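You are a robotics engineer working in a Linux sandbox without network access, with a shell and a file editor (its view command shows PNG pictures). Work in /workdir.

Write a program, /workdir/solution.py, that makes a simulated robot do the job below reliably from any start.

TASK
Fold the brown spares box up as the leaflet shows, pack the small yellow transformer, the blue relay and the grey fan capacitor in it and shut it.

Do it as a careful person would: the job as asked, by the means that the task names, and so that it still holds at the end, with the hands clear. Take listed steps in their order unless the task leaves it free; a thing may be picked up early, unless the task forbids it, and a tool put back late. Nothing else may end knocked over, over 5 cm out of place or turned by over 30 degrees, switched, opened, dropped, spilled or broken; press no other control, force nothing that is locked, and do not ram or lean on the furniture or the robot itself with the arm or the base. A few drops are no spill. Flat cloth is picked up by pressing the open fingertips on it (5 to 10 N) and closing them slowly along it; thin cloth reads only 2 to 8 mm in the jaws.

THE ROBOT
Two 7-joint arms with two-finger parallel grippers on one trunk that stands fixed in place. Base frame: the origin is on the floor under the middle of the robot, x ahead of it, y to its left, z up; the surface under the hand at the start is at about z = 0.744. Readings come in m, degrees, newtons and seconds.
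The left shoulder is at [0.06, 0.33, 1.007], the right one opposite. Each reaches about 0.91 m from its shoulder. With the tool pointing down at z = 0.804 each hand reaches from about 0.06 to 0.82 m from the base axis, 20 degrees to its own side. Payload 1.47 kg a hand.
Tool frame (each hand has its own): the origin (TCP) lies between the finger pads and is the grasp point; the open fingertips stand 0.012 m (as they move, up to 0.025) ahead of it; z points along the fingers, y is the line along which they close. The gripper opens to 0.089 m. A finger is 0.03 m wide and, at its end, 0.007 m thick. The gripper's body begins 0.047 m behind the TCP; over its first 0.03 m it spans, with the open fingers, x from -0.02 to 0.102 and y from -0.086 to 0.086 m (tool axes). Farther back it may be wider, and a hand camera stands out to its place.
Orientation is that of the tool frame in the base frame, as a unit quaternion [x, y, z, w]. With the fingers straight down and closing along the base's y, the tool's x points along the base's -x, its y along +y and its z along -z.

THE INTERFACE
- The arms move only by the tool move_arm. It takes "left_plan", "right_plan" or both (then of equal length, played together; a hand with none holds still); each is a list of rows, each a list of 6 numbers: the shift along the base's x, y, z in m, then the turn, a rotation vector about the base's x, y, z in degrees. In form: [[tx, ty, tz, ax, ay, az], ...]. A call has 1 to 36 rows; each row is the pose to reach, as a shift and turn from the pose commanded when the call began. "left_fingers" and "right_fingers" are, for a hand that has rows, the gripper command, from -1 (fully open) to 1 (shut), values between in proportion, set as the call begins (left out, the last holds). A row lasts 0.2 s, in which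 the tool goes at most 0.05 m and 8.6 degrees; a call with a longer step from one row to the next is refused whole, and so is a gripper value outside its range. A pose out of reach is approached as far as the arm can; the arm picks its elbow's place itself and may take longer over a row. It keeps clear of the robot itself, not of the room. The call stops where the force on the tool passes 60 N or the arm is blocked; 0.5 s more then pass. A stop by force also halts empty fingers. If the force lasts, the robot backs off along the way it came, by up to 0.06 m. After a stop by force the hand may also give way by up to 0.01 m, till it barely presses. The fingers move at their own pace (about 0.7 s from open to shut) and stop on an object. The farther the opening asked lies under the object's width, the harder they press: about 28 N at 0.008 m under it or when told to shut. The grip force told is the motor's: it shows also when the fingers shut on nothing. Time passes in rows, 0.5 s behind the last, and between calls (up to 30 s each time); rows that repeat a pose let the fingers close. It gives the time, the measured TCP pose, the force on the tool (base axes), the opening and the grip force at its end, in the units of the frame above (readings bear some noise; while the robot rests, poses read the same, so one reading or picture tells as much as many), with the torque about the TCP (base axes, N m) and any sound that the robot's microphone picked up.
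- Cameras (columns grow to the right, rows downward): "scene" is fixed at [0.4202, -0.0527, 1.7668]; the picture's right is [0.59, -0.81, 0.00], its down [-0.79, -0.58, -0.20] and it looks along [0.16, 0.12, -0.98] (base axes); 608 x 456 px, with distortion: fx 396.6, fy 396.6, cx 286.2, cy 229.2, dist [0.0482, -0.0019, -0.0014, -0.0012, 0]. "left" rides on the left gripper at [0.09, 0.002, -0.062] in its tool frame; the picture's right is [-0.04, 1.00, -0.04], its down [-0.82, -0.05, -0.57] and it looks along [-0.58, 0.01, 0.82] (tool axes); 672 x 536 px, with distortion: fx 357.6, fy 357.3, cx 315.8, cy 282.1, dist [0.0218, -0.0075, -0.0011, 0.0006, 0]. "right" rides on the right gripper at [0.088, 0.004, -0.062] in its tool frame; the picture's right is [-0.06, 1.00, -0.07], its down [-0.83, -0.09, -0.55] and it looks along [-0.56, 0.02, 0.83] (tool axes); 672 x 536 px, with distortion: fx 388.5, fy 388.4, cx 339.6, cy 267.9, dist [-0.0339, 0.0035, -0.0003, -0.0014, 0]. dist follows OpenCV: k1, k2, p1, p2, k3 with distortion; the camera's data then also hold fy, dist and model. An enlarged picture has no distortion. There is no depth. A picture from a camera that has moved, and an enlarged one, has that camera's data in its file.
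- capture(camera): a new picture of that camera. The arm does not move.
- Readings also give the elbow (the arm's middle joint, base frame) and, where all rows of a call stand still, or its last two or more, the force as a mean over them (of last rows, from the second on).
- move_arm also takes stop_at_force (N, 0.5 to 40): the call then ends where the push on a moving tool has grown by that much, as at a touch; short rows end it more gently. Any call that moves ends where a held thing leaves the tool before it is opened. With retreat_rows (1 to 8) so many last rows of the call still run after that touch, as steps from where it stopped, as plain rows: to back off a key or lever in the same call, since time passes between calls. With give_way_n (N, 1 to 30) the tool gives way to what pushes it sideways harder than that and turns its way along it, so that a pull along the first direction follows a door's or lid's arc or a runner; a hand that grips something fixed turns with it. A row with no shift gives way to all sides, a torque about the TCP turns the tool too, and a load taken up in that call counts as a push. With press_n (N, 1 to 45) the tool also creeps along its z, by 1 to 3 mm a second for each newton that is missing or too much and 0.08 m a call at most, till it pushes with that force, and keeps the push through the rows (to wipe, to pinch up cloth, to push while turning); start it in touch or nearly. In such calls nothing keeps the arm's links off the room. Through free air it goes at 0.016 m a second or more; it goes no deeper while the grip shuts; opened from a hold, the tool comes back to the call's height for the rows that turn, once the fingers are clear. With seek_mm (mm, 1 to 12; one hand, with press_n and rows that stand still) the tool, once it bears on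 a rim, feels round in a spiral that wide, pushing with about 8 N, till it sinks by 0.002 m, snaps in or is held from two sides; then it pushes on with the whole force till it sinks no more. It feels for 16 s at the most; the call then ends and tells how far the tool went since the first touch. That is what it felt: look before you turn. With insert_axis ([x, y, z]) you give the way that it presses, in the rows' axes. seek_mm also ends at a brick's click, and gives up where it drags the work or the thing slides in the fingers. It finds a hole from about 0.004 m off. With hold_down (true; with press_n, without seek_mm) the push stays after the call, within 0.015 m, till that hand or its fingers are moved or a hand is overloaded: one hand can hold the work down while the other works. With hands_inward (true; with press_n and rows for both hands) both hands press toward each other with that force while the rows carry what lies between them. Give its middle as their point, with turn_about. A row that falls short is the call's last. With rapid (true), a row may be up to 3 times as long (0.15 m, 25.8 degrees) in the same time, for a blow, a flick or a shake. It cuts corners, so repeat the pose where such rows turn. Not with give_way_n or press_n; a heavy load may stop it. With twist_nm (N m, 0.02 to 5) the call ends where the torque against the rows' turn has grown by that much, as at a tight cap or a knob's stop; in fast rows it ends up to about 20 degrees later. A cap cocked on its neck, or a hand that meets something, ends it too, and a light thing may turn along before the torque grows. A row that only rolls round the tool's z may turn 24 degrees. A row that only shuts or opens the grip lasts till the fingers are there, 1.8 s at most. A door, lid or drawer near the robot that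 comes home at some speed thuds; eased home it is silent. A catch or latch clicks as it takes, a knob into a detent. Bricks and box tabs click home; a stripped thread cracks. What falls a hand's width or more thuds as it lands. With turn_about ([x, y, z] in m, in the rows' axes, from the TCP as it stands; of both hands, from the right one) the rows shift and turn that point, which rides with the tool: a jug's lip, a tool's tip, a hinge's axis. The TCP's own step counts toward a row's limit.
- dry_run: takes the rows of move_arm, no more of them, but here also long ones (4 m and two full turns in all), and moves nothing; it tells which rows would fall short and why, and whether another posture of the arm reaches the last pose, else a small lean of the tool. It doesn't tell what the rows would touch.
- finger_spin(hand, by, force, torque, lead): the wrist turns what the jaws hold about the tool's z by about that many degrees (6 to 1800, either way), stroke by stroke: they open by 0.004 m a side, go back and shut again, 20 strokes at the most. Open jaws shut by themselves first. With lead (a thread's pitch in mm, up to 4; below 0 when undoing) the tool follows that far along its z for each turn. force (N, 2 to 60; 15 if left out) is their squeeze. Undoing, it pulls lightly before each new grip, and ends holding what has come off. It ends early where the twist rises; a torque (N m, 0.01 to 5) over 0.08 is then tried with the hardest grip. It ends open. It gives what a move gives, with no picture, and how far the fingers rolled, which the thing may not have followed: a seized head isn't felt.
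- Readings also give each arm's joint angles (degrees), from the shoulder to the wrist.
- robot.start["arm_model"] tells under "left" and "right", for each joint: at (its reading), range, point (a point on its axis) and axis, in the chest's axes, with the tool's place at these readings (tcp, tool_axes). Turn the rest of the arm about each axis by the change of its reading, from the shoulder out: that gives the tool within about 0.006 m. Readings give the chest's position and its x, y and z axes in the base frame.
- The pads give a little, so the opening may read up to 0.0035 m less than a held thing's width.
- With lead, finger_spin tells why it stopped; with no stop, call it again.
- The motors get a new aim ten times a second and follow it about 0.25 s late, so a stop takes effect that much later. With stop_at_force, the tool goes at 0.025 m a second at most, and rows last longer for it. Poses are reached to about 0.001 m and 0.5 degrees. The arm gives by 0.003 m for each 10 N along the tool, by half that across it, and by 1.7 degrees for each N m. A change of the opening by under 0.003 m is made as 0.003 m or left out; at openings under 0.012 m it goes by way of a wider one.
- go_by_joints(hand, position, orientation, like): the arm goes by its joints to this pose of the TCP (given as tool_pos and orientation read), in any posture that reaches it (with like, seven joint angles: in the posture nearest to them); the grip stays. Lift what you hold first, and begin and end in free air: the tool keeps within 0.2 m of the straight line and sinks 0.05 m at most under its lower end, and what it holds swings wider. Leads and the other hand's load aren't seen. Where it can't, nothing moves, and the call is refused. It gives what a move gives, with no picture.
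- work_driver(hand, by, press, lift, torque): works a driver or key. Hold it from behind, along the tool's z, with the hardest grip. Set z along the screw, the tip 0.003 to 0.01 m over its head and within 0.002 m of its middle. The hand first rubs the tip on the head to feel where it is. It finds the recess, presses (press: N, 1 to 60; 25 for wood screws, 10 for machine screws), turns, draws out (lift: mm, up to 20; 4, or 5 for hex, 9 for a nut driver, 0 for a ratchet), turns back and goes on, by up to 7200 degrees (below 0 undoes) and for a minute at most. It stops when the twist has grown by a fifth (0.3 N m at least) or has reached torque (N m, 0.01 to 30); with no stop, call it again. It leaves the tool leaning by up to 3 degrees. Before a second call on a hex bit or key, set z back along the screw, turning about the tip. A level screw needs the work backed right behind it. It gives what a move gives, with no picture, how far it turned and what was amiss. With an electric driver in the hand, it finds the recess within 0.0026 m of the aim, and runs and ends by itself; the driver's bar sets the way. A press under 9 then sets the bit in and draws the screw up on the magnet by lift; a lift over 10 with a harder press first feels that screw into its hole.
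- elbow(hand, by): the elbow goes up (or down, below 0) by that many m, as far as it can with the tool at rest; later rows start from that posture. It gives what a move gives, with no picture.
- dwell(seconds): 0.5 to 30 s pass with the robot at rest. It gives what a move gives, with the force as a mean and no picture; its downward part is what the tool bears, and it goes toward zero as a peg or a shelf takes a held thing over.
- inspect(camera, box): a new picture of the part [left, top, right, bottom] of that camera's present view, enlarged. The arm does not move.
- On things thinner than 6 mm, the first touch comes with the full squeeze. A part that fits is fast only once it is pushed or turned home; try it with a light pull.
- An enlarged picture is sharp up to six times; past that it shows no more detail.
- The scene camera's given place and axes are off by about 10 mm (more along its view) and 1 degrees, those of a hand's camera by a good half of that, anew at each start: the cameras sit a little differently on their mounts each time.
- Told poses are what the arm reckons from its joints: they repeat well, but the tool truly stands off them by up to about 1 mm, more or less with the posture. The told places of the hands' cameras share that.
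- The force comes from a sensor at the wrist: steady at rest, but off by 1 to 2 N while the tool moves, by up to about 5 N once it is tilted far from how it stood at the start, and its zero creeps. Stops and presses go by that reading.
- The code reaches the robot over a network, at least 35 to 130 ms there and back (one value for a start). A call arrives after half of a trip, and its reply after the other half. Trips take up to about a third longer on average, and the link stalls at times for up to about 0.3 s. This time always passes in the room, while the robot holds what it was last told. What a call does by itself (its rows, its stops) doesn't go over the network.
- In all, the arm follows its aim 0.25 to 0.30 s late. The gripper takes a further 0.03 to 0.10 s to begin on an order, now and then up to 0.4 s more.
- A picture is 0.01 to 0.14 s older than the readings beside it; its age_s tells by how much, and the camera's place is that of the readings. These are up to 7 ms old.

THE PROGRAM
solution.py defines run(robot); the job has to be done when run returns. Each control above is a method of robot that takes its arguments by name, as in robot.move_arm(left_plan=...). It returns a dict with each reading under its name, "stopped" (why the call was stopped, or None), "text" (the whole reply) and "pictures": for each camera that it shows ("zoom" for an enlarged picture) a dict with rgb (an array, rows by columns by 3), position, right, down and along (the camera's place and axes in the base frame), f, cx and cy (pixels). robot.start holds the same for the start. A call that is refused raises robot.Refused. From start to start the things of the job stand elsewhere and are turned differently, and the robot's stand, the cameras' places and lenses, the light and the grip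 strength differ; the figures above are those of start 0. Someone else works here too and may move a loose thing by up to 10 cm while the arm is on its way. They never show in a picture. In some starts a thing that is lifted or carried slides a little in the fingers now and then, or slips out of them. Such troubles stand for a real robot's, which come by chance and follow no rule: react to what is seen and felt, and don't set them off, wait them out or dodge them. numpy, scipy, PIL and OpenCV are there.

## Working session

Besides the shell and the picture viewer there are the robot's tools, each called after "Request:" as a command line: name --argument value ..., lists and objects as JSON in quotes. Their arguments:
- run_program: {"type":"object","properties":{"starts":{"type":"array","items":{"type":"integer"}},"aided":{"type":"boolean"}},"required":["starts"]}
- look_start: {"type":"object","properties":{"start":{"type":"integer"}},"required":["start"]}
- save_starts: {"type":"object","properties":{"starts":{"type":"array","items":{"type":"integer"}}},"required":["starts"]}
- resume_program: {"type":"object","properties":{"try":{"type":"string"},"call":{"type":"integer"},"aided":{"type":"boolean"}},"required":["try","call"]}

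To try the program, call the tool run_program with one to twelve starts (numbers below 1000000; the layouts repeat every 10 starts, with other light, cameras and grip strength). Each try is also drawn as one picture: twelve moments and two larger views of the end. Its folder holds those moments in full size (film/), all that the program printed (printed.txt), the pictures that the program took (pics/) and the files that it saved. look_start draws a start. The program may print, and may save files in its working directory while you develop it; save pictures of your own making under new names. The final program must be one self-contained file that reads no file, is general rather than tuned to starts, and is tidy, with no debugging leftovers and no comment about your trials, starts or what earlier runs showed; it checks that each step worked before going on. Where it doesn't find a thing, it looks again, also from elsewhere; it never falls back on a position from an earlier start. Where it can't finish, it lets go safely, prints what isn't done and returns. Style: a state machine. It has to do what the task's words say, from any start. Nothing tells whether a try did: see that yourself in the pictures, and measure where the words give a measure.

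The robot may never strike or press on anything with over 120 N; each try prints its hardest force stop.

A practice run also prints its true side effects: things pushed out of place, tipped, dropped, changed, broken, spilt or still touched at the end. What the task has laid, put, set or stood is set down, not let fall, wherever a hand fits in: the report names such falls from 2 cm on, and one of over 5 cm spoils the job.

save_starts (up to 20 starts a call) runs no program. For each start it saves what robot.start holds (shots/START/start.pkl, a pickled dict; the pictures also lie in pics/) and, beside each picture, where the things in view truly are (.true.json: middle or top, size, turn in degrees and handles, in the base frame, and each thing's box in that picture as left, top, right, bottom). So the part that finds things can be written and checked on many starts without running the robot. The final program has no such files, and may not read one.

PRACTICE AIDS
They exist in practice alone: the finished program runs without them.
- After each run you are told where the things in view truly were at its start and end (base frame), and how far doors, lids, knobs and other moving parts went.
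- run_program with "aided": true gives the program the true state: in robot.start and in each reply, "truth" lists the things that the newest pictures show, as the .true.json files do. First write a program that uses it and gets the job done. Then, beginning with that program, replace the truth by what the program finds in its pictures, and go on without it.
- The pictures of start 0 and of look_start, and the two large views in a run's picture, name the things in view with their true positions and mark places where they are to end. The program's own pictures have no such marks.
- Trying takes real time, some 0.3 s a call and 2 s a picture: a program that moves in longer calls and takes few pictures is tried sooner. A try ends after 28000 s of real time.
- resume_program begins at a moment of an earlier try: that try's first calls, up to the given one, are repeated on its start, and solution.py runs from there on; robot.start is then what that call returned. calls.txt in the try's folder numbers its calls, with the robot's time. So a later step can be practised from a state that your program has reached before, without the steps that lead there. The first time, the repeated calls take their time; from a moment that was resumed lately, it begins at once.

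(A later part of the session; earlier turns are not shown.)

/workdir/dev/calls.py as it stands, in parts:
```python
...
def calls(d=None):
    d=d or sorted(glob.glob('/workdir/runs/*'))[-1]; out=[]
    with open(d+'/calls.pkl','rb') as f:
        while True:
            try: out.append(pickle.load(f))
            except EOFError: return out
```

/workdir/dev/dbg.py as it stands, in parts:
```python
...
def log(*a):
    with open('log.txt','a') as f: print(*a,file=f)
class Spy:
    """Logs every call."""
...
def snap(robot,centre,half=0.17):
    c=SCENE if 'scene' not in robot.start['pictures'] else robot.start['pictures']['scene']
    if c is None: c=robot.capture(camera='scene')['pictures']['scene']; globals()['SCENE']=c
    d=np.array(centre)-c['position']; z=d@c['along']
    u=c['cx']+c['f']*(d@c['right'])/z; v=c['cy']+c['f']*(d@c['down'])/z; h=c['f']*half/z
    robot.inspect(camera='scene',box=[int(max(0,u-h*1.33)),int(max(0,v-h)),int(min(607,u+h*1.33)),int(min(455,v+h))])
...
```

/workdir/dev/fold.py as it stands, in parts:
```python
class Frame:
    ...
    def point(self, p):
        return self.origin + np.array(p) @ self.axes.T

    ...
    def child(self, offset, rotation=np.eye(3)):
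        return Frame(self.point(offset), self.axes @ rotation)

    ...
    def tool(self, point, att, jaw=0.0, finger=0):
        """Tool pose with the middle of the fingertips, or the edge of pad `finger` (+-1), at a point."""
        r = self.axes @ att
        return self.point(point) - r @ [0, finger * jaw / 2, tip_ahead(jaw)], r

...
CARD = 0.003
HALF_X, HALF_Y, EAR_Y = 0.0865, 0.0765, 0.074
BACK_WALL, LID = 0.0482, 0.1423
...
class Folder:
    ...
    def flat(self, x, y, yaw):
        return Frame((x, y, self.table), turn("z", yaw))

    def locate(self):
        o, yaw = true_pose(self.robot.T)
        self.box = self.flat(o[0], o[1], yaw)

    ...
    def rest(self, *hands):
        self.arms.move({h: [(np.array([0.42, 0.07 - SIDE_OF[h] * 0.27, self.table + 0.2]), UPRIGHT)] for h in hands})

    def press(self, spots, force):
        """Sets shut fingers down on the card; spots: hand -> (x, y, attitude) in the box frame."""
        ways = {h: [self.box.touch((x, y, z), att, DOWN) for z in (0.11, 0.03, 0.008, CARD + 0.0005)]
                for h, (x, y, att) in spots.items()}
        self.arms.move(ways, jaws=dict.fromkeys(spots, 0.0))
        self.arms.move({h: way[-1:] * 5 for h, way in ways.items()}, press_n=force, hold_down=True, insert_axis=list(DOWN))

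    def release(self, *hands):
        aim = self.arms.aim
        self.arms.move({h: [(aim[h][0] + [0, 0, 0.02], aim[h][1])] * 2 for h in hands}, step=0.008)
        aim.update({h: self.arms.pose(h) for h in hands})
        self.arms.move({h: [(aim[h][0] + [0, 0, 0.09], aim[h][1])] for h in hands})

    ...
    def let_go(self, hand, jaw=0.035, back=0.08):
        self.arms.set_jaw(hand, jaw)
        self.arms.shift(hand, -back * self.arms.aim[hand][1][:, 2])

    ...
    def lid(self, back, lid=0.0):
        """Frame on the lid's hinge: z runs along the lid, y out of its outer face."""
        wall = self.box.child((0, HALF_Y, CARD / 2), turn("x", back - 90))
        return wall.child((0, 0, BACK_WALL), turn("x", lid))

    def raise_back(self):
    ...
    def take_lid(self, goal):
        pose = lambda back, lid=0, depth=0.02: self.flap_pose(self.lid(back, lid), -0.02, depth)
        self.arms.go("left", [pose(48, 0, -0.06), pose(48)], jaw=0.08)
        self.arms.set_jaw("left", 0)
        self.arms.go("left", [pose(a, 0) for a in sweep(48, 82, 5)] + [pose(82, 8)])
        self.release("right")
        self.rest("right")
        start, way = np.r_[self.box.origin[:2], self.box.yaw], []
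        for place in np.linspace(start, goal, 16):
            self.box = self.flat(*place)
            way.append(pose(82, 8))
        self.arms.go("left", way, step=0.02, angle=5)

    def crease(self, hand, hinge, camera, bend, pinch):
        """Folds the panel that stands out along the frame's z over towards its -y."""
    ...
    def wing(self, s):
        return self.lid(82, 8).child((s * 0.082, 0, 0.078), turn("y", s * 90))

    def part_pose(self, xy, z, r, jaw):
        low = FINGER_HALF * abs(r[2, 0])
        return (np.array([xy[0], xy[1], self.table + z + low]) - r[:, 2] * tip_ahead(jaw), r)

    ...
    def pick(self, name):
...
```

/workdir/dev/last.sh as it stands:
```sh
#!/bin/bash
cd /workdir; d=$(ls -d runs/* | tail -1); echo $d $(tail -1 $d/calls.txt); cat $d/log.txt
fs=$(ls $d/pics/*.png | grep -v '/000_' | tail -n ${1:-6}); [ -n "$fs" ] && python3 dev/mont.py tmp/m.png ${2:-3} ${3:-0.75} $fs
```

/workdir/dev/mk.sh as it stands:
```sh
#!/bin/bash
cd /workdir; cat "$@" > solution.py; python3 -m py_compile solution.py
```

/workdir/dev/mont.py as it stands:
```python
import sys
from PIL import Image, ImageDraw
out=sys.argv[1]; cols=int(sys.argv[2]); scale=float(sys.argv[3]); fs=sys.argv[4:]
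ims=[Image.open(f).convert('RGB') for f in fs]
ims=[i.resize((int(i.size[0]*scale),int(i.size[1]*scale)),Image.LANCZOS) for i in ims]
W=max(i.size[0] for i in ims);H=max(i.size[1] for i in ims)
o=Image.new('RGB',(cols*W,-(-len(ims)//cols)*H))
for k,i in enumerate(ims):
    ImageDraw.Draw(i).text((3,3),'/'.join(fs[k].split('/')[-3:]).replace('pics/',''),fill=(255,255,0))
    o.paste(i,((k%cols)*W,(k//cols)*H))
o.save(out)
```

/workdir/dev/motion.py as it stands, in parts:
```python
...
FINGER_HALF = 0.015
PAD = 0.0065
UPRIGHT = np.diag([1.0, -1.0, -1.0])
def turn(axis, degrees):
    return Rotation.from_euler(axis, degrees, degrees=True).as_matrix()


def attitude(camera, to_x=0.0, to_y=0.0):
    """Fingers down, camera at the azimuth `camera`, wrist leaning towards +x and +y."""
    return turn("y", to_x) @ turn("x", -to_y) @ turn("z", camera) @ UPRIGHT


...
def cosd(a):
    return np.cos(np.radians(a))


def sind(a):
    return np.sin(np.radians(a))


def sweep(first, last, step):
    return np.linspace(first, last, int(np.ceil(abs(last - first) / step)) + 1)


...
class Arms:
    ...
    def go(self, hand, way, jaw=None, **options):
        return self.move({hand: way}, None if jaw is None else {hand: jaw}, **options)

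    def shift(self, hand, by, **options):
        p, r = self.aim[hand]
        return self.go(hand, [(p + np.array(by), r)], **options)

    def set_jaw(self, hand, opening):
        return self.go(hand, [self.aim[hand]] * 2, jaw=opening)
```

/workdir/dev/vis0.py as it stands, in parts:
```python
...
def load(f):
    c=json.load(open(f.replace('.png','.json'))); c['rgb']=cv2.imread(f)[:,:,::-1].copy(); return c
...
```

View /workdir/tmp/blank_raw.png

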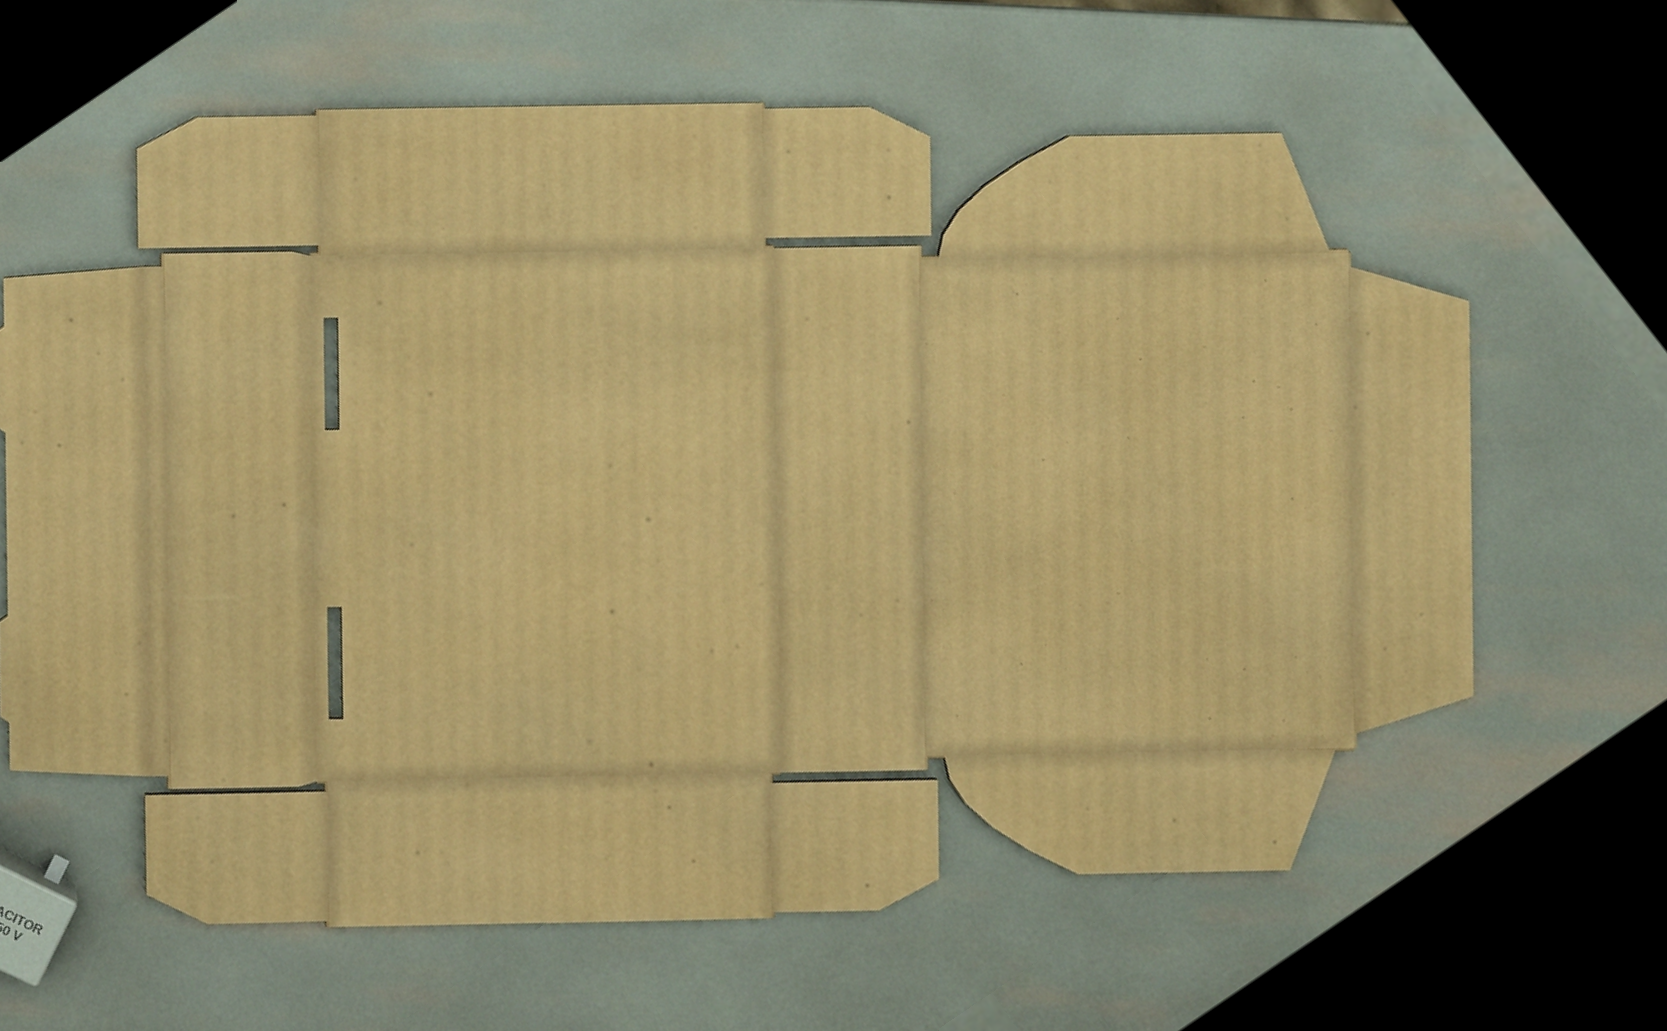

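View /workdir/runs/026_start0/film.png

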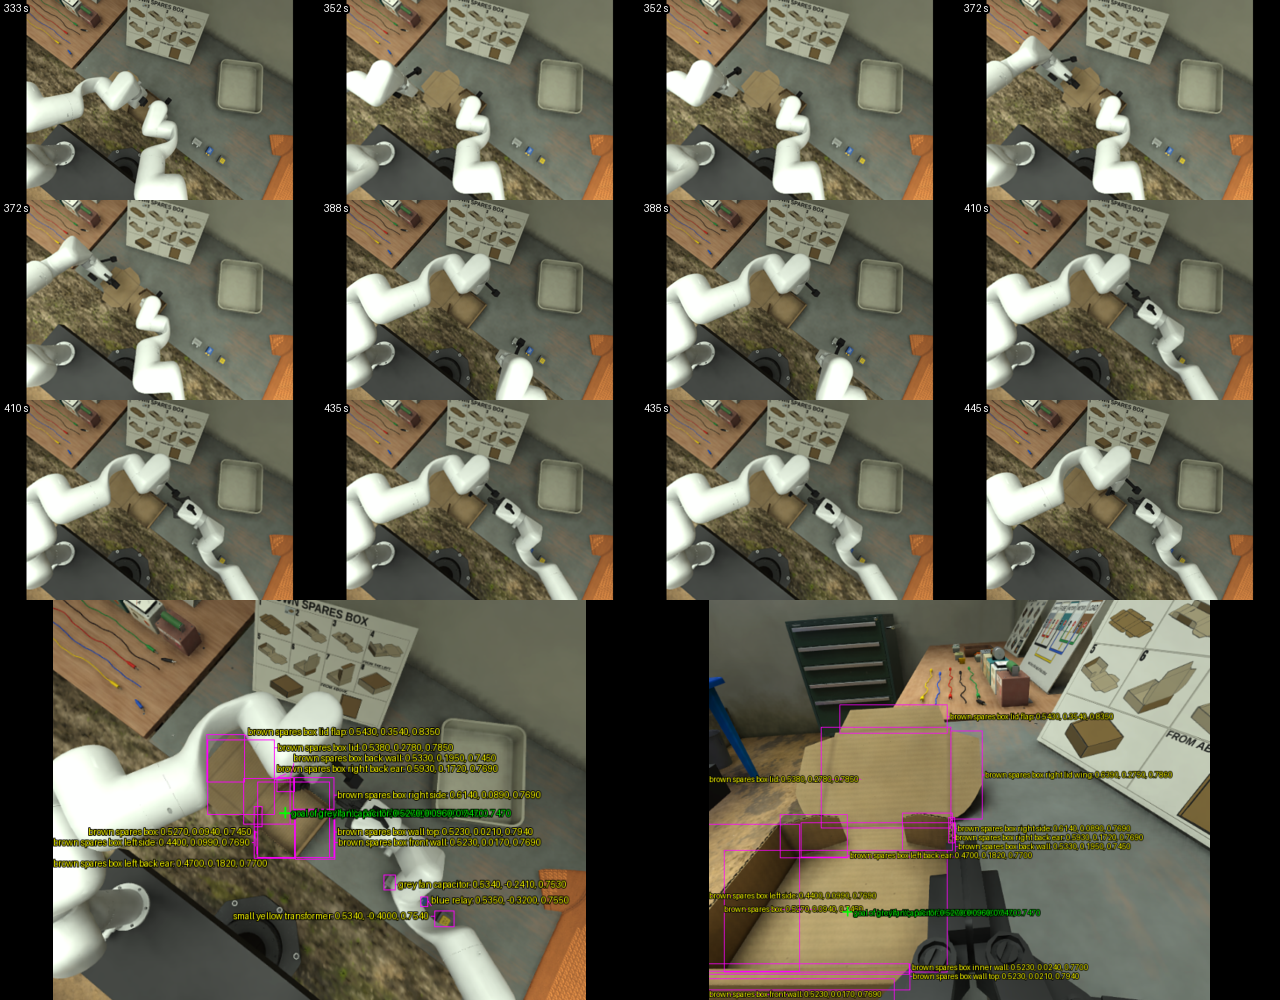

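```bash
cd /workdir && python3 - <<'E'
import pickle
f=open('runs/026_start0/calls.pkl','rb')
while True:
    try: n,kw,r=pickle.load(f)
    except EOFError: break
    last=r
    if n=='capture': 
        for t in r['truth']: print(t)
        break
E
```

```text
{'name': 'brown spares box', 'centre': [0.527, 0.094, 0.745], 'size': [0.173, 0.153, 0.003], 'yaw': -3.0, 'tilt': 0, 'foot_top_z': [0.744, 0.747]}
{'name': 'small yellow transformer', 'centre': [0.534, -0.4, 0.754], 'size': [0.042, 0.036, 0.021], 'yaw': 0.0, 'tilt': 0, 'foot_top_z': [0.744, 0.765]}
{'name': 'brown spares box inside', 'top': [0.527, 0.096, 0.747], 'size': [0.146, 0.116], 'yaw': -3.0}
{'name': 'blue relay', 'centre': [0.535, -0.32, 0.755], 'size': [0.044, 0.028, 0.022], 'yaw': 180.0, 'tilt': 0, 'foot_top_z': [0.744, 0.766]}
{'name': 'grey fan capacitor', 'centre': [0.534, -0.241, 0.753], 'size': [0.049, 0.039, 0.02], 'yaw': 90.0, 'tilt': 0, 'foot_top_z': [0.744, 0.763]}
{'name': 'brown spares box right side', 'centre': [0.614, 0.089, 0.769], 'moves': 'turns', 'axis': [-0.06, -1.0, 0.0], 'pivot': [0.614, 0.089, 0.745], 'now': 89.6, 'shut_open': [90.0, 0.0]}
{'name': 'brown spares box right front ear', 'centre': [0.58, 0.017, 0.769], 'handles': [[0.557, 0.018, 0.765]], 'moves': 'turns', 'axis': [-0.01, 0.0, -1.0], 'pivot': [0.609, 0.016, 0.77], 'now': 89.6, 'shut_open': [90.0, 0.0]}
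{'name': 'brown spares box right back ear', 'centre': [0.593, 0.172, 0.769], 'handles': [[0.574, 0.18, 0.765]], 'moves': 'turns', 'axis': [0.01, 0.0, 1.0], 'pivot': [0.618, 0.162, 0.77], 'now': 71.3, 'shut_open': [90.0, 0.0]}
{'name': 'brown spares box wall top', 'centre': [0.523, 0.021, 0.794], 'moves': 'turns', 'axis': [-1.0, 0.06, 0.0], 'pivot': [0.523, 0.017, 0.793], 'now': 82.4, 'shut_open': [90.0, 0.0]}
{'name': 'brown spares box inner wall', 'centre': [0.523, 0.024, 0.77], 'handles': [[0.523, 0.025, 0.755]], 'moves': 'turns', 'axis': [-1.0, 0.06, 0.0], 'pivot': [0.523, 0.024, 0.794], 'now': 96.7, 'shut_open': [90.0, 0.0]}
{'name': 'brown spares box front wall', 'centre': [0.523, 0.017, 0.769], 'moves': 'turns', 'axis': [-1.0, 0.06, 0.0], 'pivot': [0.523, 0.017, 0.745], 'now': 89.5, 'shut_open': [90.0, 0.0]}
{'name': 'brown spares box back wall', 'centre': [0.533, 0.195, 0.745], 'moves': 'turns', 'axis': [1.0, -0.06, 0.0], 'pivot': [0.532, 0.17, 0.745], 'now': -0.0, 'shut_open': [90.0, 0.0]}
{'name': 'brown spares box left front ear', 'centre': [0.465, 0.024, 0.77], 'handles': [[0.488, 0.023, 0.761]], 'moves': 'turns', 'axis': [-0.02, 0.0, 1.0], 'pivot': [0.436, 0.026, 0.77], 'now': 89.9, 'shut_open': [90.0, 0.0]}
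{'name': 'brown spares box left back ear', 'centre': [0.47, 0.182, 0.77], 'handles': [[0.489, 0.19, 0.76]], 'moves': 'turns', 'axis': [0.02, 0.0, -1.0], 'pivot': [0.445, 0.172, 0.77], 'now': 64.8, 'shut_open': [90.0, 0.0]}
{'name': 'brown spares box left side', 'centre': [0.44, 0.099, 0.769], 'moves': 'turns', 'axis': [0.06, 1.0, 0.0], 'pivot': [0.441, 0.099, 0.745], 'now': 88.7, 'shut_open': [90.0, 0.0]}
{'name': 'brown spares box lid', 'centre': [0.538, 0.278, 0.785], 'moves': 'turns', 'axis': [1.0, -0.06, 0.0], 'pivot': [0.535, 0.218, 0.745], 'now': 33.4, 'shut_open': [90.0, 0.0]}
```

```bash
cd /workdir && cat > dev/e5.py <<'E'
def back_ears(f,bend=160):
    f.press({"right": (0.0, -0.025, attitude(0, 0, -15))}, 12); f.locate()
    for s in (-1,1):
        side = f.box.child((s * HALF_X, 0, CARD / 2)); att=attitude(0,0,5); e=1
        def pose(a, z=0.022):
            push = np.array([-s * cosd(a), -e * sind(a), 0])
            reach = CARD / 2 + FINGER_HALF * abs(push[0]) + PAD * abs(push[1])
            return side.tool(np.array([-s * 0.038 * sind(a), e * (EAR_Y + 0.038 * cosd(a)), z]) - push * reach, att)
        f.arms.go('left', [pose(30, 0.09), pose(30)], jaw=0)
        f.arms.go('left', [pose(a) for a in sweep(30, bend, 10)])
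        f.robot.dwell(seconds=4)
        f.arms.go('left', [pose(a) for a in sweep(bend, 55, 15)] + [pose(55, 0.09)])
    f.rest('left'); f.release('right')
def run(robot):
    robot=Spy(robot); f=Folder(robot); a=f.arms
    try:
        back_ears(f)
        f.raise_back(); robot.capture(camera='scene'); snap(robot,f.box.origin,0.25)
    except Trouble as e: log('TROUBLE',e)
E
dev/mk.sh dev/motion.py dev/dbg.py dev/fold.py dev/e5.py
```

```text
(no output)
```

Request:
resume_program --try "runs/025_start0" --call 155 --aided true

```text
start 0: the program ran to its end; ended at 405 s after 23 calls; force stops 0; side effects: spares is still touched; picture: runs/027_start0/film.png
truly, at the start (base frame, m): brown spares box middle [0.628, 0.159, 0.745], turned 2.0 degrees; small yellow transformer middle [0.524, -0.102, 0.754], turned -86.0 degrees; brown spares box inside top [0.628, 0.161, 0.747], turned 2.0 degrees; blue relay middle [0.61, -0.086, 0.755], turned 155.0 degrees; grey fan capacitor middle [0.753, -0.02, 0.753], turned 65.0 degrees; brown spares box left side middle [0.517, 0.155, 0.745], turned to 0.0 degrees (shut 90.0, open 0.0); brown spares box left back ear middle [0.514, 0.255, 0.745], turned to 0.0 degrees (shut 90.0, open 0.0); brown spares box left front ear middle [0.521, 0.053, 0.745], turned to -0.0 degrees (shut 90.0, open 0.0); brown spares box left lid wing middle [0.521, 0.354, 0.745], turned to 0.0 degrees (shut 90.0, open 0.0); brown spares box back wall middle [0.624, 0.26, 0.745], turned to -0.0 degrees (shut 90.0, open 0.0); brown spares box inner wall middle [0.633, 0.004, 0.745], turned to 0.0 degrees (shut 90.0, open 0.0); brown spares box front wall middle [0.631, 0.058, 0.745], turned to -0.0 degrees (shut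 90.0, open 0.0); brown spares box lid middle [0.621, 0.355, 0.745], turned to 0.0 degrees (shut 90.0, open 0.0); brown spares box wall top middle [0.632, 0.031, 0.745], turned to -0.0 degrees (shut 90.0, open 0.0); brown spares box lid flap middle [0.618, 0.446, 0.745], turned to 0.0 degrees (shut 90.0, open 0.0); brown spares box right side middle [0.738, 0.163, 0.745], turned to 0.0 degrees (shut 90.0, open 0.0)
truly, at the end (base frame, m): brown spares box middle [0.53, 0.096, 0.745], turned -3.0 degrees; small yellow transformer middle [0.534, -0.4, 0.754], turned 0.0 degrees; brown spares box inside top [0.53, 0.097, 0.747], turned -3.0 degrees; blue relay middle [0.535, -0.32, 0.755], turned 180.0 degrees; grey fan capacitor middle [0.534, -0.241, 0.753], turned 90.0 degrees; brown spares box inner wall middle [0.526, 0.026, 0.77], turned to 94.9 degrees (shut 90.0, open 0.0); brown spares box front wall middle [0.526, 0.019, 0.769], turned to 89.4 degrees (shut 90.0, open 0.0); brown spares box wall top middle [0.526, 0.022, 0.794], turned to 84.2 degrees (shut 90.0, open 0.0); brown spares box right side middle [0.616, 0.091, 0.769], turned to 90.3 degrees (shut 90.0, open 0.0); brown spares box left side middle [0.444, 0.101, 0.769], turned to 90.3 degrees (shut 90.0, open 0.0); brown spares box right back ear middle [0.594, 0.164, 0.769], turned to 91.9 degrees (shut 90.0, open 0.0); brown spares box left back ear middle [0.475, 0.171, 0.769], turned to 93.4 degrees (shut 90.0, open 0.0); brown spares box back wall middle [0.536, 0.19, 0.761], turned to 41.6 degrees (shut 90.0, open 0.0); brown spares box left lid wing middle [0.44, 0.269, 0.827], turned to 1.5 degrees (shut 90.0, open 0.0); brown spares box lid flap middle [0.544, 0.329, 0.886], turned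 to 0.0 degrees (shut 90.0, open 0.0); brown spares box lid middle [0.54, 0.261, 0.825], turned to 0.3 degrees (shut 90.0, open 0.0)
truly, parts that move: brown spares box left side turns from 90 (shut) to 0 (open) degrees: 0 at the start, 0 to 90.3 on the way, 90.3 at the end; brown spares box left back ear turns from 90 (shut) to 0 (open) degrees: 0 at the start, 0 to 161.1 on the way, 93.4 at the end; brown spares box left front ear turns from 90 (shut) to 0 (open) degrees: -0 at the start, -0 to -0 on the way, -0 at the end; brown spares box left lid wing turns from 90 (shut) to 0 (open) degrees: 0 at the start, 0 to 1.7 on the way, 1.5 at the end; brown spares box back wall turns from 90 (shut) to 0 (open) degrees: -0 at the start, -0 to 90.6 on the way, 41.6 at the end; brown spares box inner wall turns from 90 (shut) to 0 (open) degrees: 0 at the start, 0 to 96.7 on the way, 94.9 at the end; brown spares box front wall turns from 90 (shut) to 0 (open) degrees: -0 at the start, -0 to 90.5 on the way, 89.4 at the end; brown spares box lid turns from 90 (shut) to 0 (open) degrees: 0 at the start, 0 to 9.9 on the way, 0.3 at the end
```

```bash
cd /workdir && dev/last.sh 2 2 1
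```

```text
runs/027_start0 178 404.6 s inspect
1 moveR t350 LS90 RS90 RFE90 LBE64 RBE71 FW89 WT82 IW96 box(527,93,745)y-3t0 Fr(0.3,0.3,1.7)
2 moveR t352 FW90 WT83 box(528,94,745)y-3t0 Fr(-2.1,-0.2,9.6)
3 moveL t354 Fr(-1.8,-0.1,11.6)
4 moveL t357 LBE161 Fr(-1.8,-0.2,11.8) NEAR-7:body/body
5 dwel t362 Fr(-1.8,-0.2,11.8)
6 moveL t365 LBE93 Fr(-1.4,0.2,11.2) NEAR-4:body/body
7 moveL t367 Fr(-1.5,0.1,11.3)
8 moveL t370 RBE159 Fr(-1.5,0.1,11.3) NEAR-7:body/body
9 dwel t375 RBE158 Fr(-1.7,0.1,11.6)
10 moveL t378 RBE92 Fr(-1.1,0.1,10.7) NEAR-4:body/body
11 moveL t380 WT84 IW95 Fr(-2.0,-0.5,12.0)
12 moveR t381 FW89 box(527,93,745)y-3t0
13 moveR t383
14 moveR t384
15 moveR t386 box(530,95,745)y-3t0 Fr(-2.3,-1.7,12.0)
16 moveL t389 BW2 box(530,96,745)y-3t0 Fr(-2.6,-1.5,15.0)
17 moveL t393 BW38 LW2 Fr(-1.5,-1.1,14.4)
18 moveL t396 BW90 LID10 Fr(-1.6,-1.0,14.2)
19 dwel t401 BW91 LID9 Fr(-1.6,-1.1,14.4)
20 moveL t404 BW42 Fr(-1.2,-1.2,13.9)
21 capt t-1
22 capt t-1
23 insp t-1
```

```bash
cd /workdir
python3 - <<'E'
s=open('/workdir/dev/fold.py').read()
s=s.replace('''[pose(48, 0, -0.06), pose(48)], jaw=0.08)
        self.arms.set_jaw("left", 0)
        self.arms.go("left", [pose(a, 0) for a in sweep(48, 82, 5)] + [pose(82, 8)])
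        self.release("right")
        self.rest("right")
''','''[pose(42, 0, -0.06), pose(42)], jaw=0.08)
        self.arms.set_jaw("left", 0)
        self.release("right")
        self.rest("right")
        self.arms.go("left", [pose(a, 0) for a in sweep(42, 82, 5)] + [pose(82, 8)])
''')
open('/workdir/dev/fold.py','w').write(s)
E
cat > dev/e5.py <<'E'
def run(robot):
    robot=Spy(robot); f=Folder(robot); a=f.arms
    try:
        f.take_lid((f.edge+0.09,0.07,-90)); snap(robot,f.box.origin,0.25)
        f.crease('right',f.wing(1),180,125,True); robot.capture(camera='left')
        f.let_go('left',back=0.075)
        f.crease('left',f.lid(82,8).child((-0.02,0,LID)),0,125,True); robot.dwell(seconds=3); robot.capture(camera='right')
        f.let_go('left',0.088,0.07)
    except Trouble as e: log('TROUBLE',e)
    snap(robot,f.box.origin,0.25)
E
dev/mk.sh dev/motion.py dev/dbg.py dev/fold.py dev/e5.py
```

```text
(no output)
```

Request:
resume_program --try "runs/027_start0" --call 175 --aided true

```text
start 0: the program ran to its end; ended at 480 s after 35 calls; force stops 0; side effects: spares lid is still touched; spares right dust is still touched; picture: runs/028_start0/film.png
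truly, at the start (base frame, m): brown spares box middle [0.628, 0.159, 0.745], turned 2.0 degrees; small yellow transformer middle [0.524, -0.102, 0.754], turned -86.0 degrees; brown spares box inside top [0.628, 0.161, 0.747], turned 2.0 degrees; blue relay middle [0.61, -0.086, 0.755], turned 155.0 degrees; grey fan capacitor middle [0.753, -0.02, 0.753], turned 65.0 degrees; brown spares box left side middle [0.517, 0.155, 0.745], turned to 0.0 degrees (shut 90.0, open 0.0); brown spares box left back ear middle [0.514, 0.255, 0.745], turned to 0.0 degrees (shut 90.0, open 0.0); brown spares box left front ear middle [0.521, 0.053, 0.745], turned to -0.0 degrees (shut 90.0, open 0.0); brown spares box left lid wing middle [0.521, 0.354, 0.745], turned to 0.0 degrees (shut 90.0, open 0.0); brown spares box back wall middle [0.624, 0.26, 0.745], turned to -0.0 degrees (shut 90.0, open 0.0); brown spares box inner wall middle [0.633, 0.004, 0.745], turned to 0.0 degrees (shut 90.0, open 0.0); brown spares box front wall middle [0.631, 0.058, 0.745], turned to -0.0 degrees (shut 90.0, open 0.0); brown spares box lid middle [0.621, 0.355, 0.745], turned to 0.0 degrees (shut 90.0, open 0.0); brown spares box wall top middle [0.632, 0.031, 0.745], turned to -0.0 degrees (shut 90.0, open 0.0); brown spares box lid flap middle [0.618, 0.446, 0.745], turned to 0.0 degrees (shut 90.0, open 0.0); brown spares box right side middle [0.738, 0.163, 0.745], turned to 0.0 degrees (shut 90.0, open 0.0)
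truly, at the end (base frame, m): brown spares box middle [0.546, 0.073, 0.746], turned -92.0 degrees; small yellow transformer middle [0.534, -0.4, 0.754], turned 0.0 degrees; brown spares box inside top [0.548, 0.073, 0.747], turned -92.0 degrees; blue relay middle [0.535, -0.32, 0.755], turned 180.0 degrees; grey fan capacitor middle [0.534, -0.241, 0.753], turned 90.0 degrees; brown spares box right lid wing middle [0.625, 0.007, 0.869], turned to 172.0 degrees (shut 90.0, open 0.0); brown spares box lid flap middle [0.61, 0.072, 0.936], turned to 92.9 degrees (shut 90.0, open 0.0); brown spares box lid middle [0.629, 0.071, 0.866], turned to 7.5 degrees (shut 90.0, open 0.0); brown spares box right back ear middle [0.617, 0.012, 0.77], turned to 91.6 degrees (shut 90.0, open 0.0); brown spares box back wall middle [0.626, 0.071, 0.77], turned to 81.9 degrees (shut 90.0, open 0.0); brown spares box right side middle [0.544, -0.013, 0.77], turned to 90.3 degrees (shut 90.0, open 0.0); brown spares box left lid wing middle [0.632, 0.171, 0.869], turned to 1.4 degrees (shut 90.0, open 0.0); brown spares box left back ear middle [0.619, 0.131, 0.77], turned to 93.1 degrees (shut 90.0, open 0.0); brown spares box wall top middle [0.472, 0.075, 0.794], turned to 84.2 degrees (shut 90.0, open 0.0); brown spares box inner wall middle [0.476, 0.075, 0.77], turned to 94.9 degrees (shut 90.0, open 0.0); brown spares box front wall middle [0.469, 0.075, 0.769], turned to 89.4 degrees (shut 90.0, open 0.0)
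truly, parts that move: brown spares box left side turns from 90 (shut) to 0 (open) degrees: 0 at the start, 0 to 90.3 on the way, 90.3 at the end; brown spares box left back ear turns from 90 (shut) to 0 (open) degrees: 0 at the start, 0 to 161.1 on the way, 93.1 at the end; brown spares box left front ear turns from 90 (shut) to 0 (open) degrees: -0 at the start, -0 to -0 on the way, -0 at the end; brown spares box left lid wing turns from 90 (shut) to 0 (open) degrees: 0 at the start, 0 to 1.7 on the way, 1.4 at the end; brown spares box back wall turns from 90 (shut) to 0 (open) degrees: -0 at the start, -0 to 90.6 on the way, 81.9 at the end; brown spares box inner wall turns from 90 (shut) to 0 (open) degrees: 0 at the start, 0 to 96.7 on the way, 94.9 at the end; brown spares box front wall turns from 90 (shut) to 0 (open) degrees: -0 at the start, -0 to 90.5 on the way, 89.4 at the end; brown spares box lid turns from 90 (shut) to 0 (open) degrees: 0 at the start, -0.2 to 9.9 on the way, 7.5 at the end
```

```bash
cd /workdir && dev/last.sh 4 2 1
```

```text
runs/028_start0 210 479.6 s inspect
1 moveL t406 LS90 RS90 RFE90 LBE93 RBE92 FW89 WT84 IW95 BW42 box(530,96,745)y-3t0 Fr(-1.5,-0.9,14.6)
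2 moveL t408 Gl2.6/25N Fr(-1.4,-0.9,14.3)
3 moveR t409 box(531,96,745)y-3t0 Gl2.6/25N
4 moveR t411 LW2 box(530,96,745)y-3t0 Gl2.6/25N
5 moveR t413 box(531,96,745)y-3t0 Gl2.6/25N
6 moveL t416 BW82 LID8 box(531,95,745)y-3t0 Fl(0.1,1.0,1.2) Gl2.6/25N
7 moveL t423 box(546,69,745)y-90t0 Fl(0.9,0.9,1.7) Gl2.6/25N
8 capt t-1
9 insp t-1
10 moveR t428 box(545,69,745)y-90t0 Fl(0.3,1.3,2.0) Gl2.6/25N
11 moveR t431 LID7 FL1 RW30 box(539,71,745)y-92t0 Fl(-4.3,2.0,3.0) Gl3.6/25N Fr(4.9,-2.0,0.9)
12 moveR t434 BW79 LID10 RW107 box(540,76,746)y-91t0 Fl(-1.3,5.5,2.8) Gl3.3/25N Fr(1.5,-5.5,-0.8)
13 dwel t438 RW108 box(540,76,746)y-91t1 Fl(-1.4,5.6,3.1) Gl3.3/25N Fr(1.3,-5.2,-0.7)
14 moveR t440 BW80 RW61 box(542,69,745)y-90t0 Gl2.6/25N
15 moveR t444 LID9 RW132 box(544,73,746)y-90t0 Fl(0.5,4.9,1.3) Gl3.3/25N Fr(-0.6,-4.1,0.2)
16 moveR t445 BW81 FL0 RW145 box(548,71,746)y-89t0 Fl(3.0,2.8,0.3) Gl3.3/25N Fr(-2.7,-1.8,0.4)
17 moveR t446 RW154 box(547,72,746)y-90t1 Fl(2.4,3.7,0.8) Gl3.3/25N Fr(-1.8,-3.0,-0.4)
18 moveR t447 RW172 box(544,71,746)y-90t0 Fl(-0.2,2.9,1.4) Gl2.6/25N Fr(0.7,-2.4,-0.2) Gr7.6/28N
19 capt t-1
20 moveL t449 LID8 LW1 box(544,72,746)y-90t1 Gr7.6/28N
21 moveL t450 box(544,72,746)y-90t0 Gr7.6/28N
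22 moveL t452 Gr7.6/28N
23 moveL t455 BW83 FL35 box(544,71,746)y-89t0 Fl(4.5,1.1,0.4) Fr(-4.0,0.3,-0.4) Gr7.6/28N
24 moveL t458 BW82 FL117 box(545,70,745)y-90t0 Fl(0.7,0.8,3.1) Gr7.6/28N
25 dwel t461 FL118 box(545,71,745)y-90t0 Fl(0.3,0.9,3.3) Gr7.6/28N
26 moveL t464 FL67 box(545,72,746)y-91t0 Gr7.6/28N
27 moveL t468 FL136 box(545,72,745)y-91t0 Fl(-0.4,0.9,2.8) Gr7.6/28N
28 moveL t469 BW81 FL148 box(549,75,746)y-93t1 Fl(-1.9,1.1,1.2) Fr(2.3,-0.4,-0.5) Gr7.6/28N
29 moveL t470 BW82 FL156 box(548,76,746)y-94t0 Fl(-1.3,0.9,2.4) Fr(1.5,-0.3,-2.5) Gr7.6/28N
30 moveL t471 FL157 box(547,72,746)y-92t0 Fl(-2.4,1.1,2.8) Gl17.2/28N Fr(3.2,-0.5,-2.9) Gr7.6/28N
31 dwel t475 Fl(-2.8,1.2,3.1) Gl17.2/28N Fr(3.9,-0.5,-3.1) Gr7.6/28N
32 capt t-1
33 moveL t478 LID7 FL93 box(546,73,746)y-92t0 Gr7.6/28N
34 moveL t480 LID8 Gr7.6/28N
35 insp t-1
```

View /workdir/tmp/m.png

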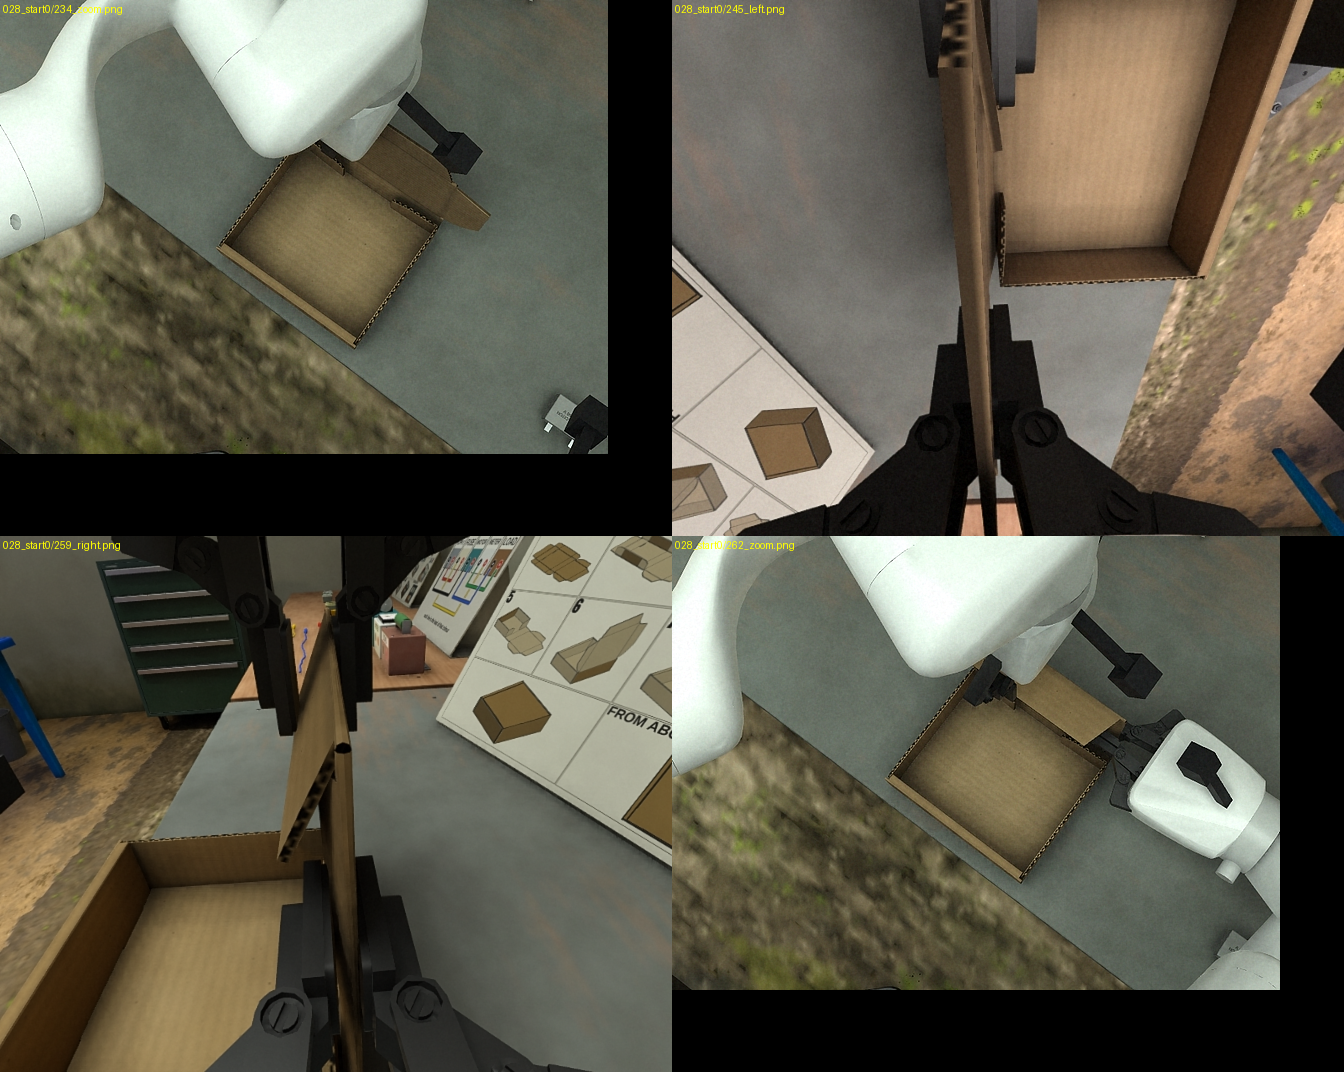

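```bash
cd /workdir
cat >> dev/fold.py <<'E'

    def pack(self, name, spot):
        r, width = self.pick(name)
        self.arms.shift("right", (0, 0, 0.07))
        r = turn("z", self.box.yaw + 90) @ UPRIGHT
        pose = lambda z: self.part_pose(self.box.point((*spot, 0)), z + CARD, r, width)
        self.arms.go("right", [pose(0.1), pose(0.03), pose(0.008), pose(0.004)])
        self.arms.set_jaw("right", width + 0.008)
        self.arms.go("right", [pose(0.1)])
E
cat > dev/e5.py <<'E'
def run(robot):
    robot=Spy(robot); f=Folder(robot); a=f.arms
    try:
        f.box=f.flat(f.edge+0.09,0.07,-90)
        a.shift('left',(0,0.16,0))
        f.crease('left',f.wing(-1),0,125,False); robot.capture(camera='right')
        a.shift('left',(0,0.05,0)); f.rest('left')
        f.let_go('right',0.088,0.08); f.rest('right')
        robot.capture(camera='scene'); f.locate()
        for name,spot in (('grey fan capacitor',(-0.035,0.03)),('blue relay',(0,-0.025)),('small yellow transformer',(0.04,0.03))):
            f.pack(name,spot)
        f.rest('right'); robot.capture(camera='scene')
    except Trouble as e: log('TROUBLE',e)
    snap(robot,f.box.origin,0.25)
E
dev/mk.sh dev/motion.py dev/dbg.py dev/fold.py dev/e5.py
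```

```text
(no output)
```

Request:
resume_program --try "runs/028_start0" --call 209 --aided true

```text
start 0: the program ran to its end; ended at 550 s after 38 calls; force stops 0; side effects: none; picture: runs/029_start0/film.png
truly, at the start (base frame, m): brown spares box middle [0.628, 0.159, 0.745], turned 2.0 degrees; small yellow transformer middle [0.524, -0.102, 0.754], turned -86.0 degrees; brown spares box inside top [0.628, 0.161, 0.747], turned 2.0 degrees; blue relay middle [0.61, -0.086, 0.755], turned 155.0 degrees; grey fan capacitor middle [0.753, -0.02, 0.753], turned 65.0 degrees; brown spares box left side middle [0.517, 0.155, 0.745], turned to 0.0 degrees (shut 90.0, open 0.0); brown spares box left back ear middle [0.514, 0.255, 0.745], turned to 0.0 degrees (shut 90.0, open 0.0); brown spares box left front ear middle [0.521, 0.053, 0.745], turned to -0.0 degrees (shut 90.0, open 0.0); brown spares box left lid wing middle [0.521, 0.354, 0.745], turned to 0.0 degrees (shut 90.0, open 0.0); brown spares box back wall middle [0.624, 0.26, 0.745], turned to -0.0 degrees (shut 90.0, open 0.0); brown spares box inner wall middle [0.633, 0.004, 0.745], turned to 0.0 degrees (shut 90.0, open 0.0); brown spares box front wall middle [0.631, 0.058, 0.745], turned to -0.0 degrees (shut 90.0, open 0.0); brown spares box lid middle [0.621, 0.355, 0.745], turned to 0.0 degrees (shut 90.0, open 0.0); brown spares box wall top middle [0.632, 0.031, 0.745], turned to -0.0 degrees (shut 90.0, open 0.0); brown spares box lid flap middle [0.618, 0.446, 0.745], turned to 0.0 degrees (shut 90.0, open 0.0); brown spares box right side middle [0.738, 0.163, 0.745], turned to 0.0 degrees (shut 90.0, open 0.0)
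truly, at the end (base frame, m): brown spares box middle [0.48, 0.118, 0.745], turned -106.0 degrees; small yellow transformer middle [0.498, 0.072, 0.757], turned -16.0 degrees; brown spares box inside top [0.482, 0.117, 0.747], turned -106.0 degrees; blue relay middle [0.481, -0.284, 0.755], turned 140.0 degrees; grey fan capacitor middle [0.519, 0.144, 0.756], turned 74.0 degrees; brown spares box left side middle [0.504, 0.201, 0.769], turned to 90.2 degrees (shut 90.0, open 0.0); brown spares box wall top middle [0.41, 0.138, 0.794], turned to 84.2 degrees (shut 90.0, open 0.0); brown spares box front wall middle [0.406, 0.139, 0.769], turned to 89.4 degrees (shut 90.0, open 0.0); brown spares box inner wall middle [0.413, 0.137, 0.77], turned to 94.9 degrees (shut 90.0, open 0.0); brown spares box right lid wing middle [0.607, 0.0, 0.842], turned to 103.5 degrees (shut 90.0, open 0.0); brown spares box left back ear middle [0.566, 0.155, 0.769], turned to 93.1 degrees (shut 90.0, open 0.0); brown spares box right side middle [0.456, 0.035, 0.769], turned to 90.3 degrees (shut 90.0, open 0.0); brown spares box left lid wing middle [0.655, 0.162, 0.84], turned to 61.9 degrees (shut 90.0, open 0.0); brown spares box right back ear middle [0.533, 0.041, 0.769], turned to 91.5 degrees (shut 90.0, open 0.0); brown spares box back wall middle [0.571, 0.092, 0.762], turned to 42.5 degrees (shut 90.0, open 0.0); brown spares box lid middle [0.638, 0.072, 0.826], turned to 0.4 degrees (shut 90.0, open 0.0)
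truly, parts that move: brown spares box left side turns from 90 (shut) to 0 (open) degrees: 0 at the start, 0 to 90.3 on the way, 90.2 at the end; brown spares box left back ear turns from 90 (shut) to 0 (open) degrees: 0 at the start, 0 to 93.4 on the way, 93.1 at the end; brown spares box left front ear turns from 90 (shut) to 0 (open) degrees: -0 at the start, -0 to -0 on the way, -0 at the end; brown spares box left lid wing turns from 90 (shut) to 0 (open) degrees: 0 at the start, 0 to 110.7 on the way, 61.9 at the end; brown spares box back wall turns from 90 (shut) to 0 (open) degrees: -0 at the start, -0 to 82.7 on the way, 42.5 at the end; brown spares box inner wall turns from 90 (shut) to 0 (open) degrees: 0 at the start, 0 to 94.9 on the way, 94.9 at the end; brown spares box front wall turns from 90 (shut) to 0 (open) degrees: -0 at the start, -0 to 89.4 on the way, 89.4 at the end; brown spares box lid turns from 90 (shut) to 0 (open) degrees: 0 at the start, -0.2 to 9.9 on the way, 0.4 at the end
```

```bash
cd /workdir && dev/last.sh 5 3 0.8
```

```text
runs/029_start0 247 550.2 s inspect
1 moveL t481 RS90 LBE93 RBE92 FW89 WT84 IW95 BW82 LID8 FL93 LW1 RW172 box(546,73,746)y-92t0 Gr7.6/28N
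2 moveL t485 LS90 box(546,74,746)y-92t0 Gr7.6/28N
3 moveL t487 LID7 LW23 box(539,66,746)y-87t0 Fl(4.4,2.7,0.5) Fr(-4.6,-2.0,0.6) Gr7.9/28N
4 moveL t490 LID8 LW108 box(545,65,746)y-89t0 Fl(0.8,5.5,0.5) Fr(-1.2,-5.1,0.3) Gr7.6/28N
5 dwel t494 LW111 box(545,66,746)y-89t0 Fl(0.7,4.7,0.5) Fr(-1.0,-4.5,0.2) Gr7.6/27N
6 moveL t496 LW62 box(545,72,746)y-90t0 Gr7.6/28N
7 capt t-1
8 moveL t497 Gr7.6/28N
9 moveL t501 Gr7.6/28N
10 moveR t504 BW45 LID1 RW104 box(480,118,745)y-106t0
11 moveR t505 BW42 LID0
12 moveR t509
13 capt t-1
14 moveR t511
15 moveR t512 Gr48.5/25N
16 moveR t513 Gr48.5/25N
17 moveR t514 Gr48.5/25N
18 moveR t518 Gr48.5/25N
19 moveR t519
20 moveR t520
21 moveR t524
22 moveR t525
23 moveR t526
24 moveR t527
25 moveR t531
26 moveR t532
27 moveR t534
28 moveR t537
29 moveR t539 Gr36.0/27N
30 moveR t540 Fr(-0.3,0.3,-1.8) Gr36.0/28N
31 moveR t541 Fr(-0.1,0.2,-1.6) Gr36.0/27N
32 moveR t545 Gr36.0/27N
33 moveR t546
34 moveR t548
35 moveR t550
36 capt t-1
37 capt t-1
38 insp t-1
```

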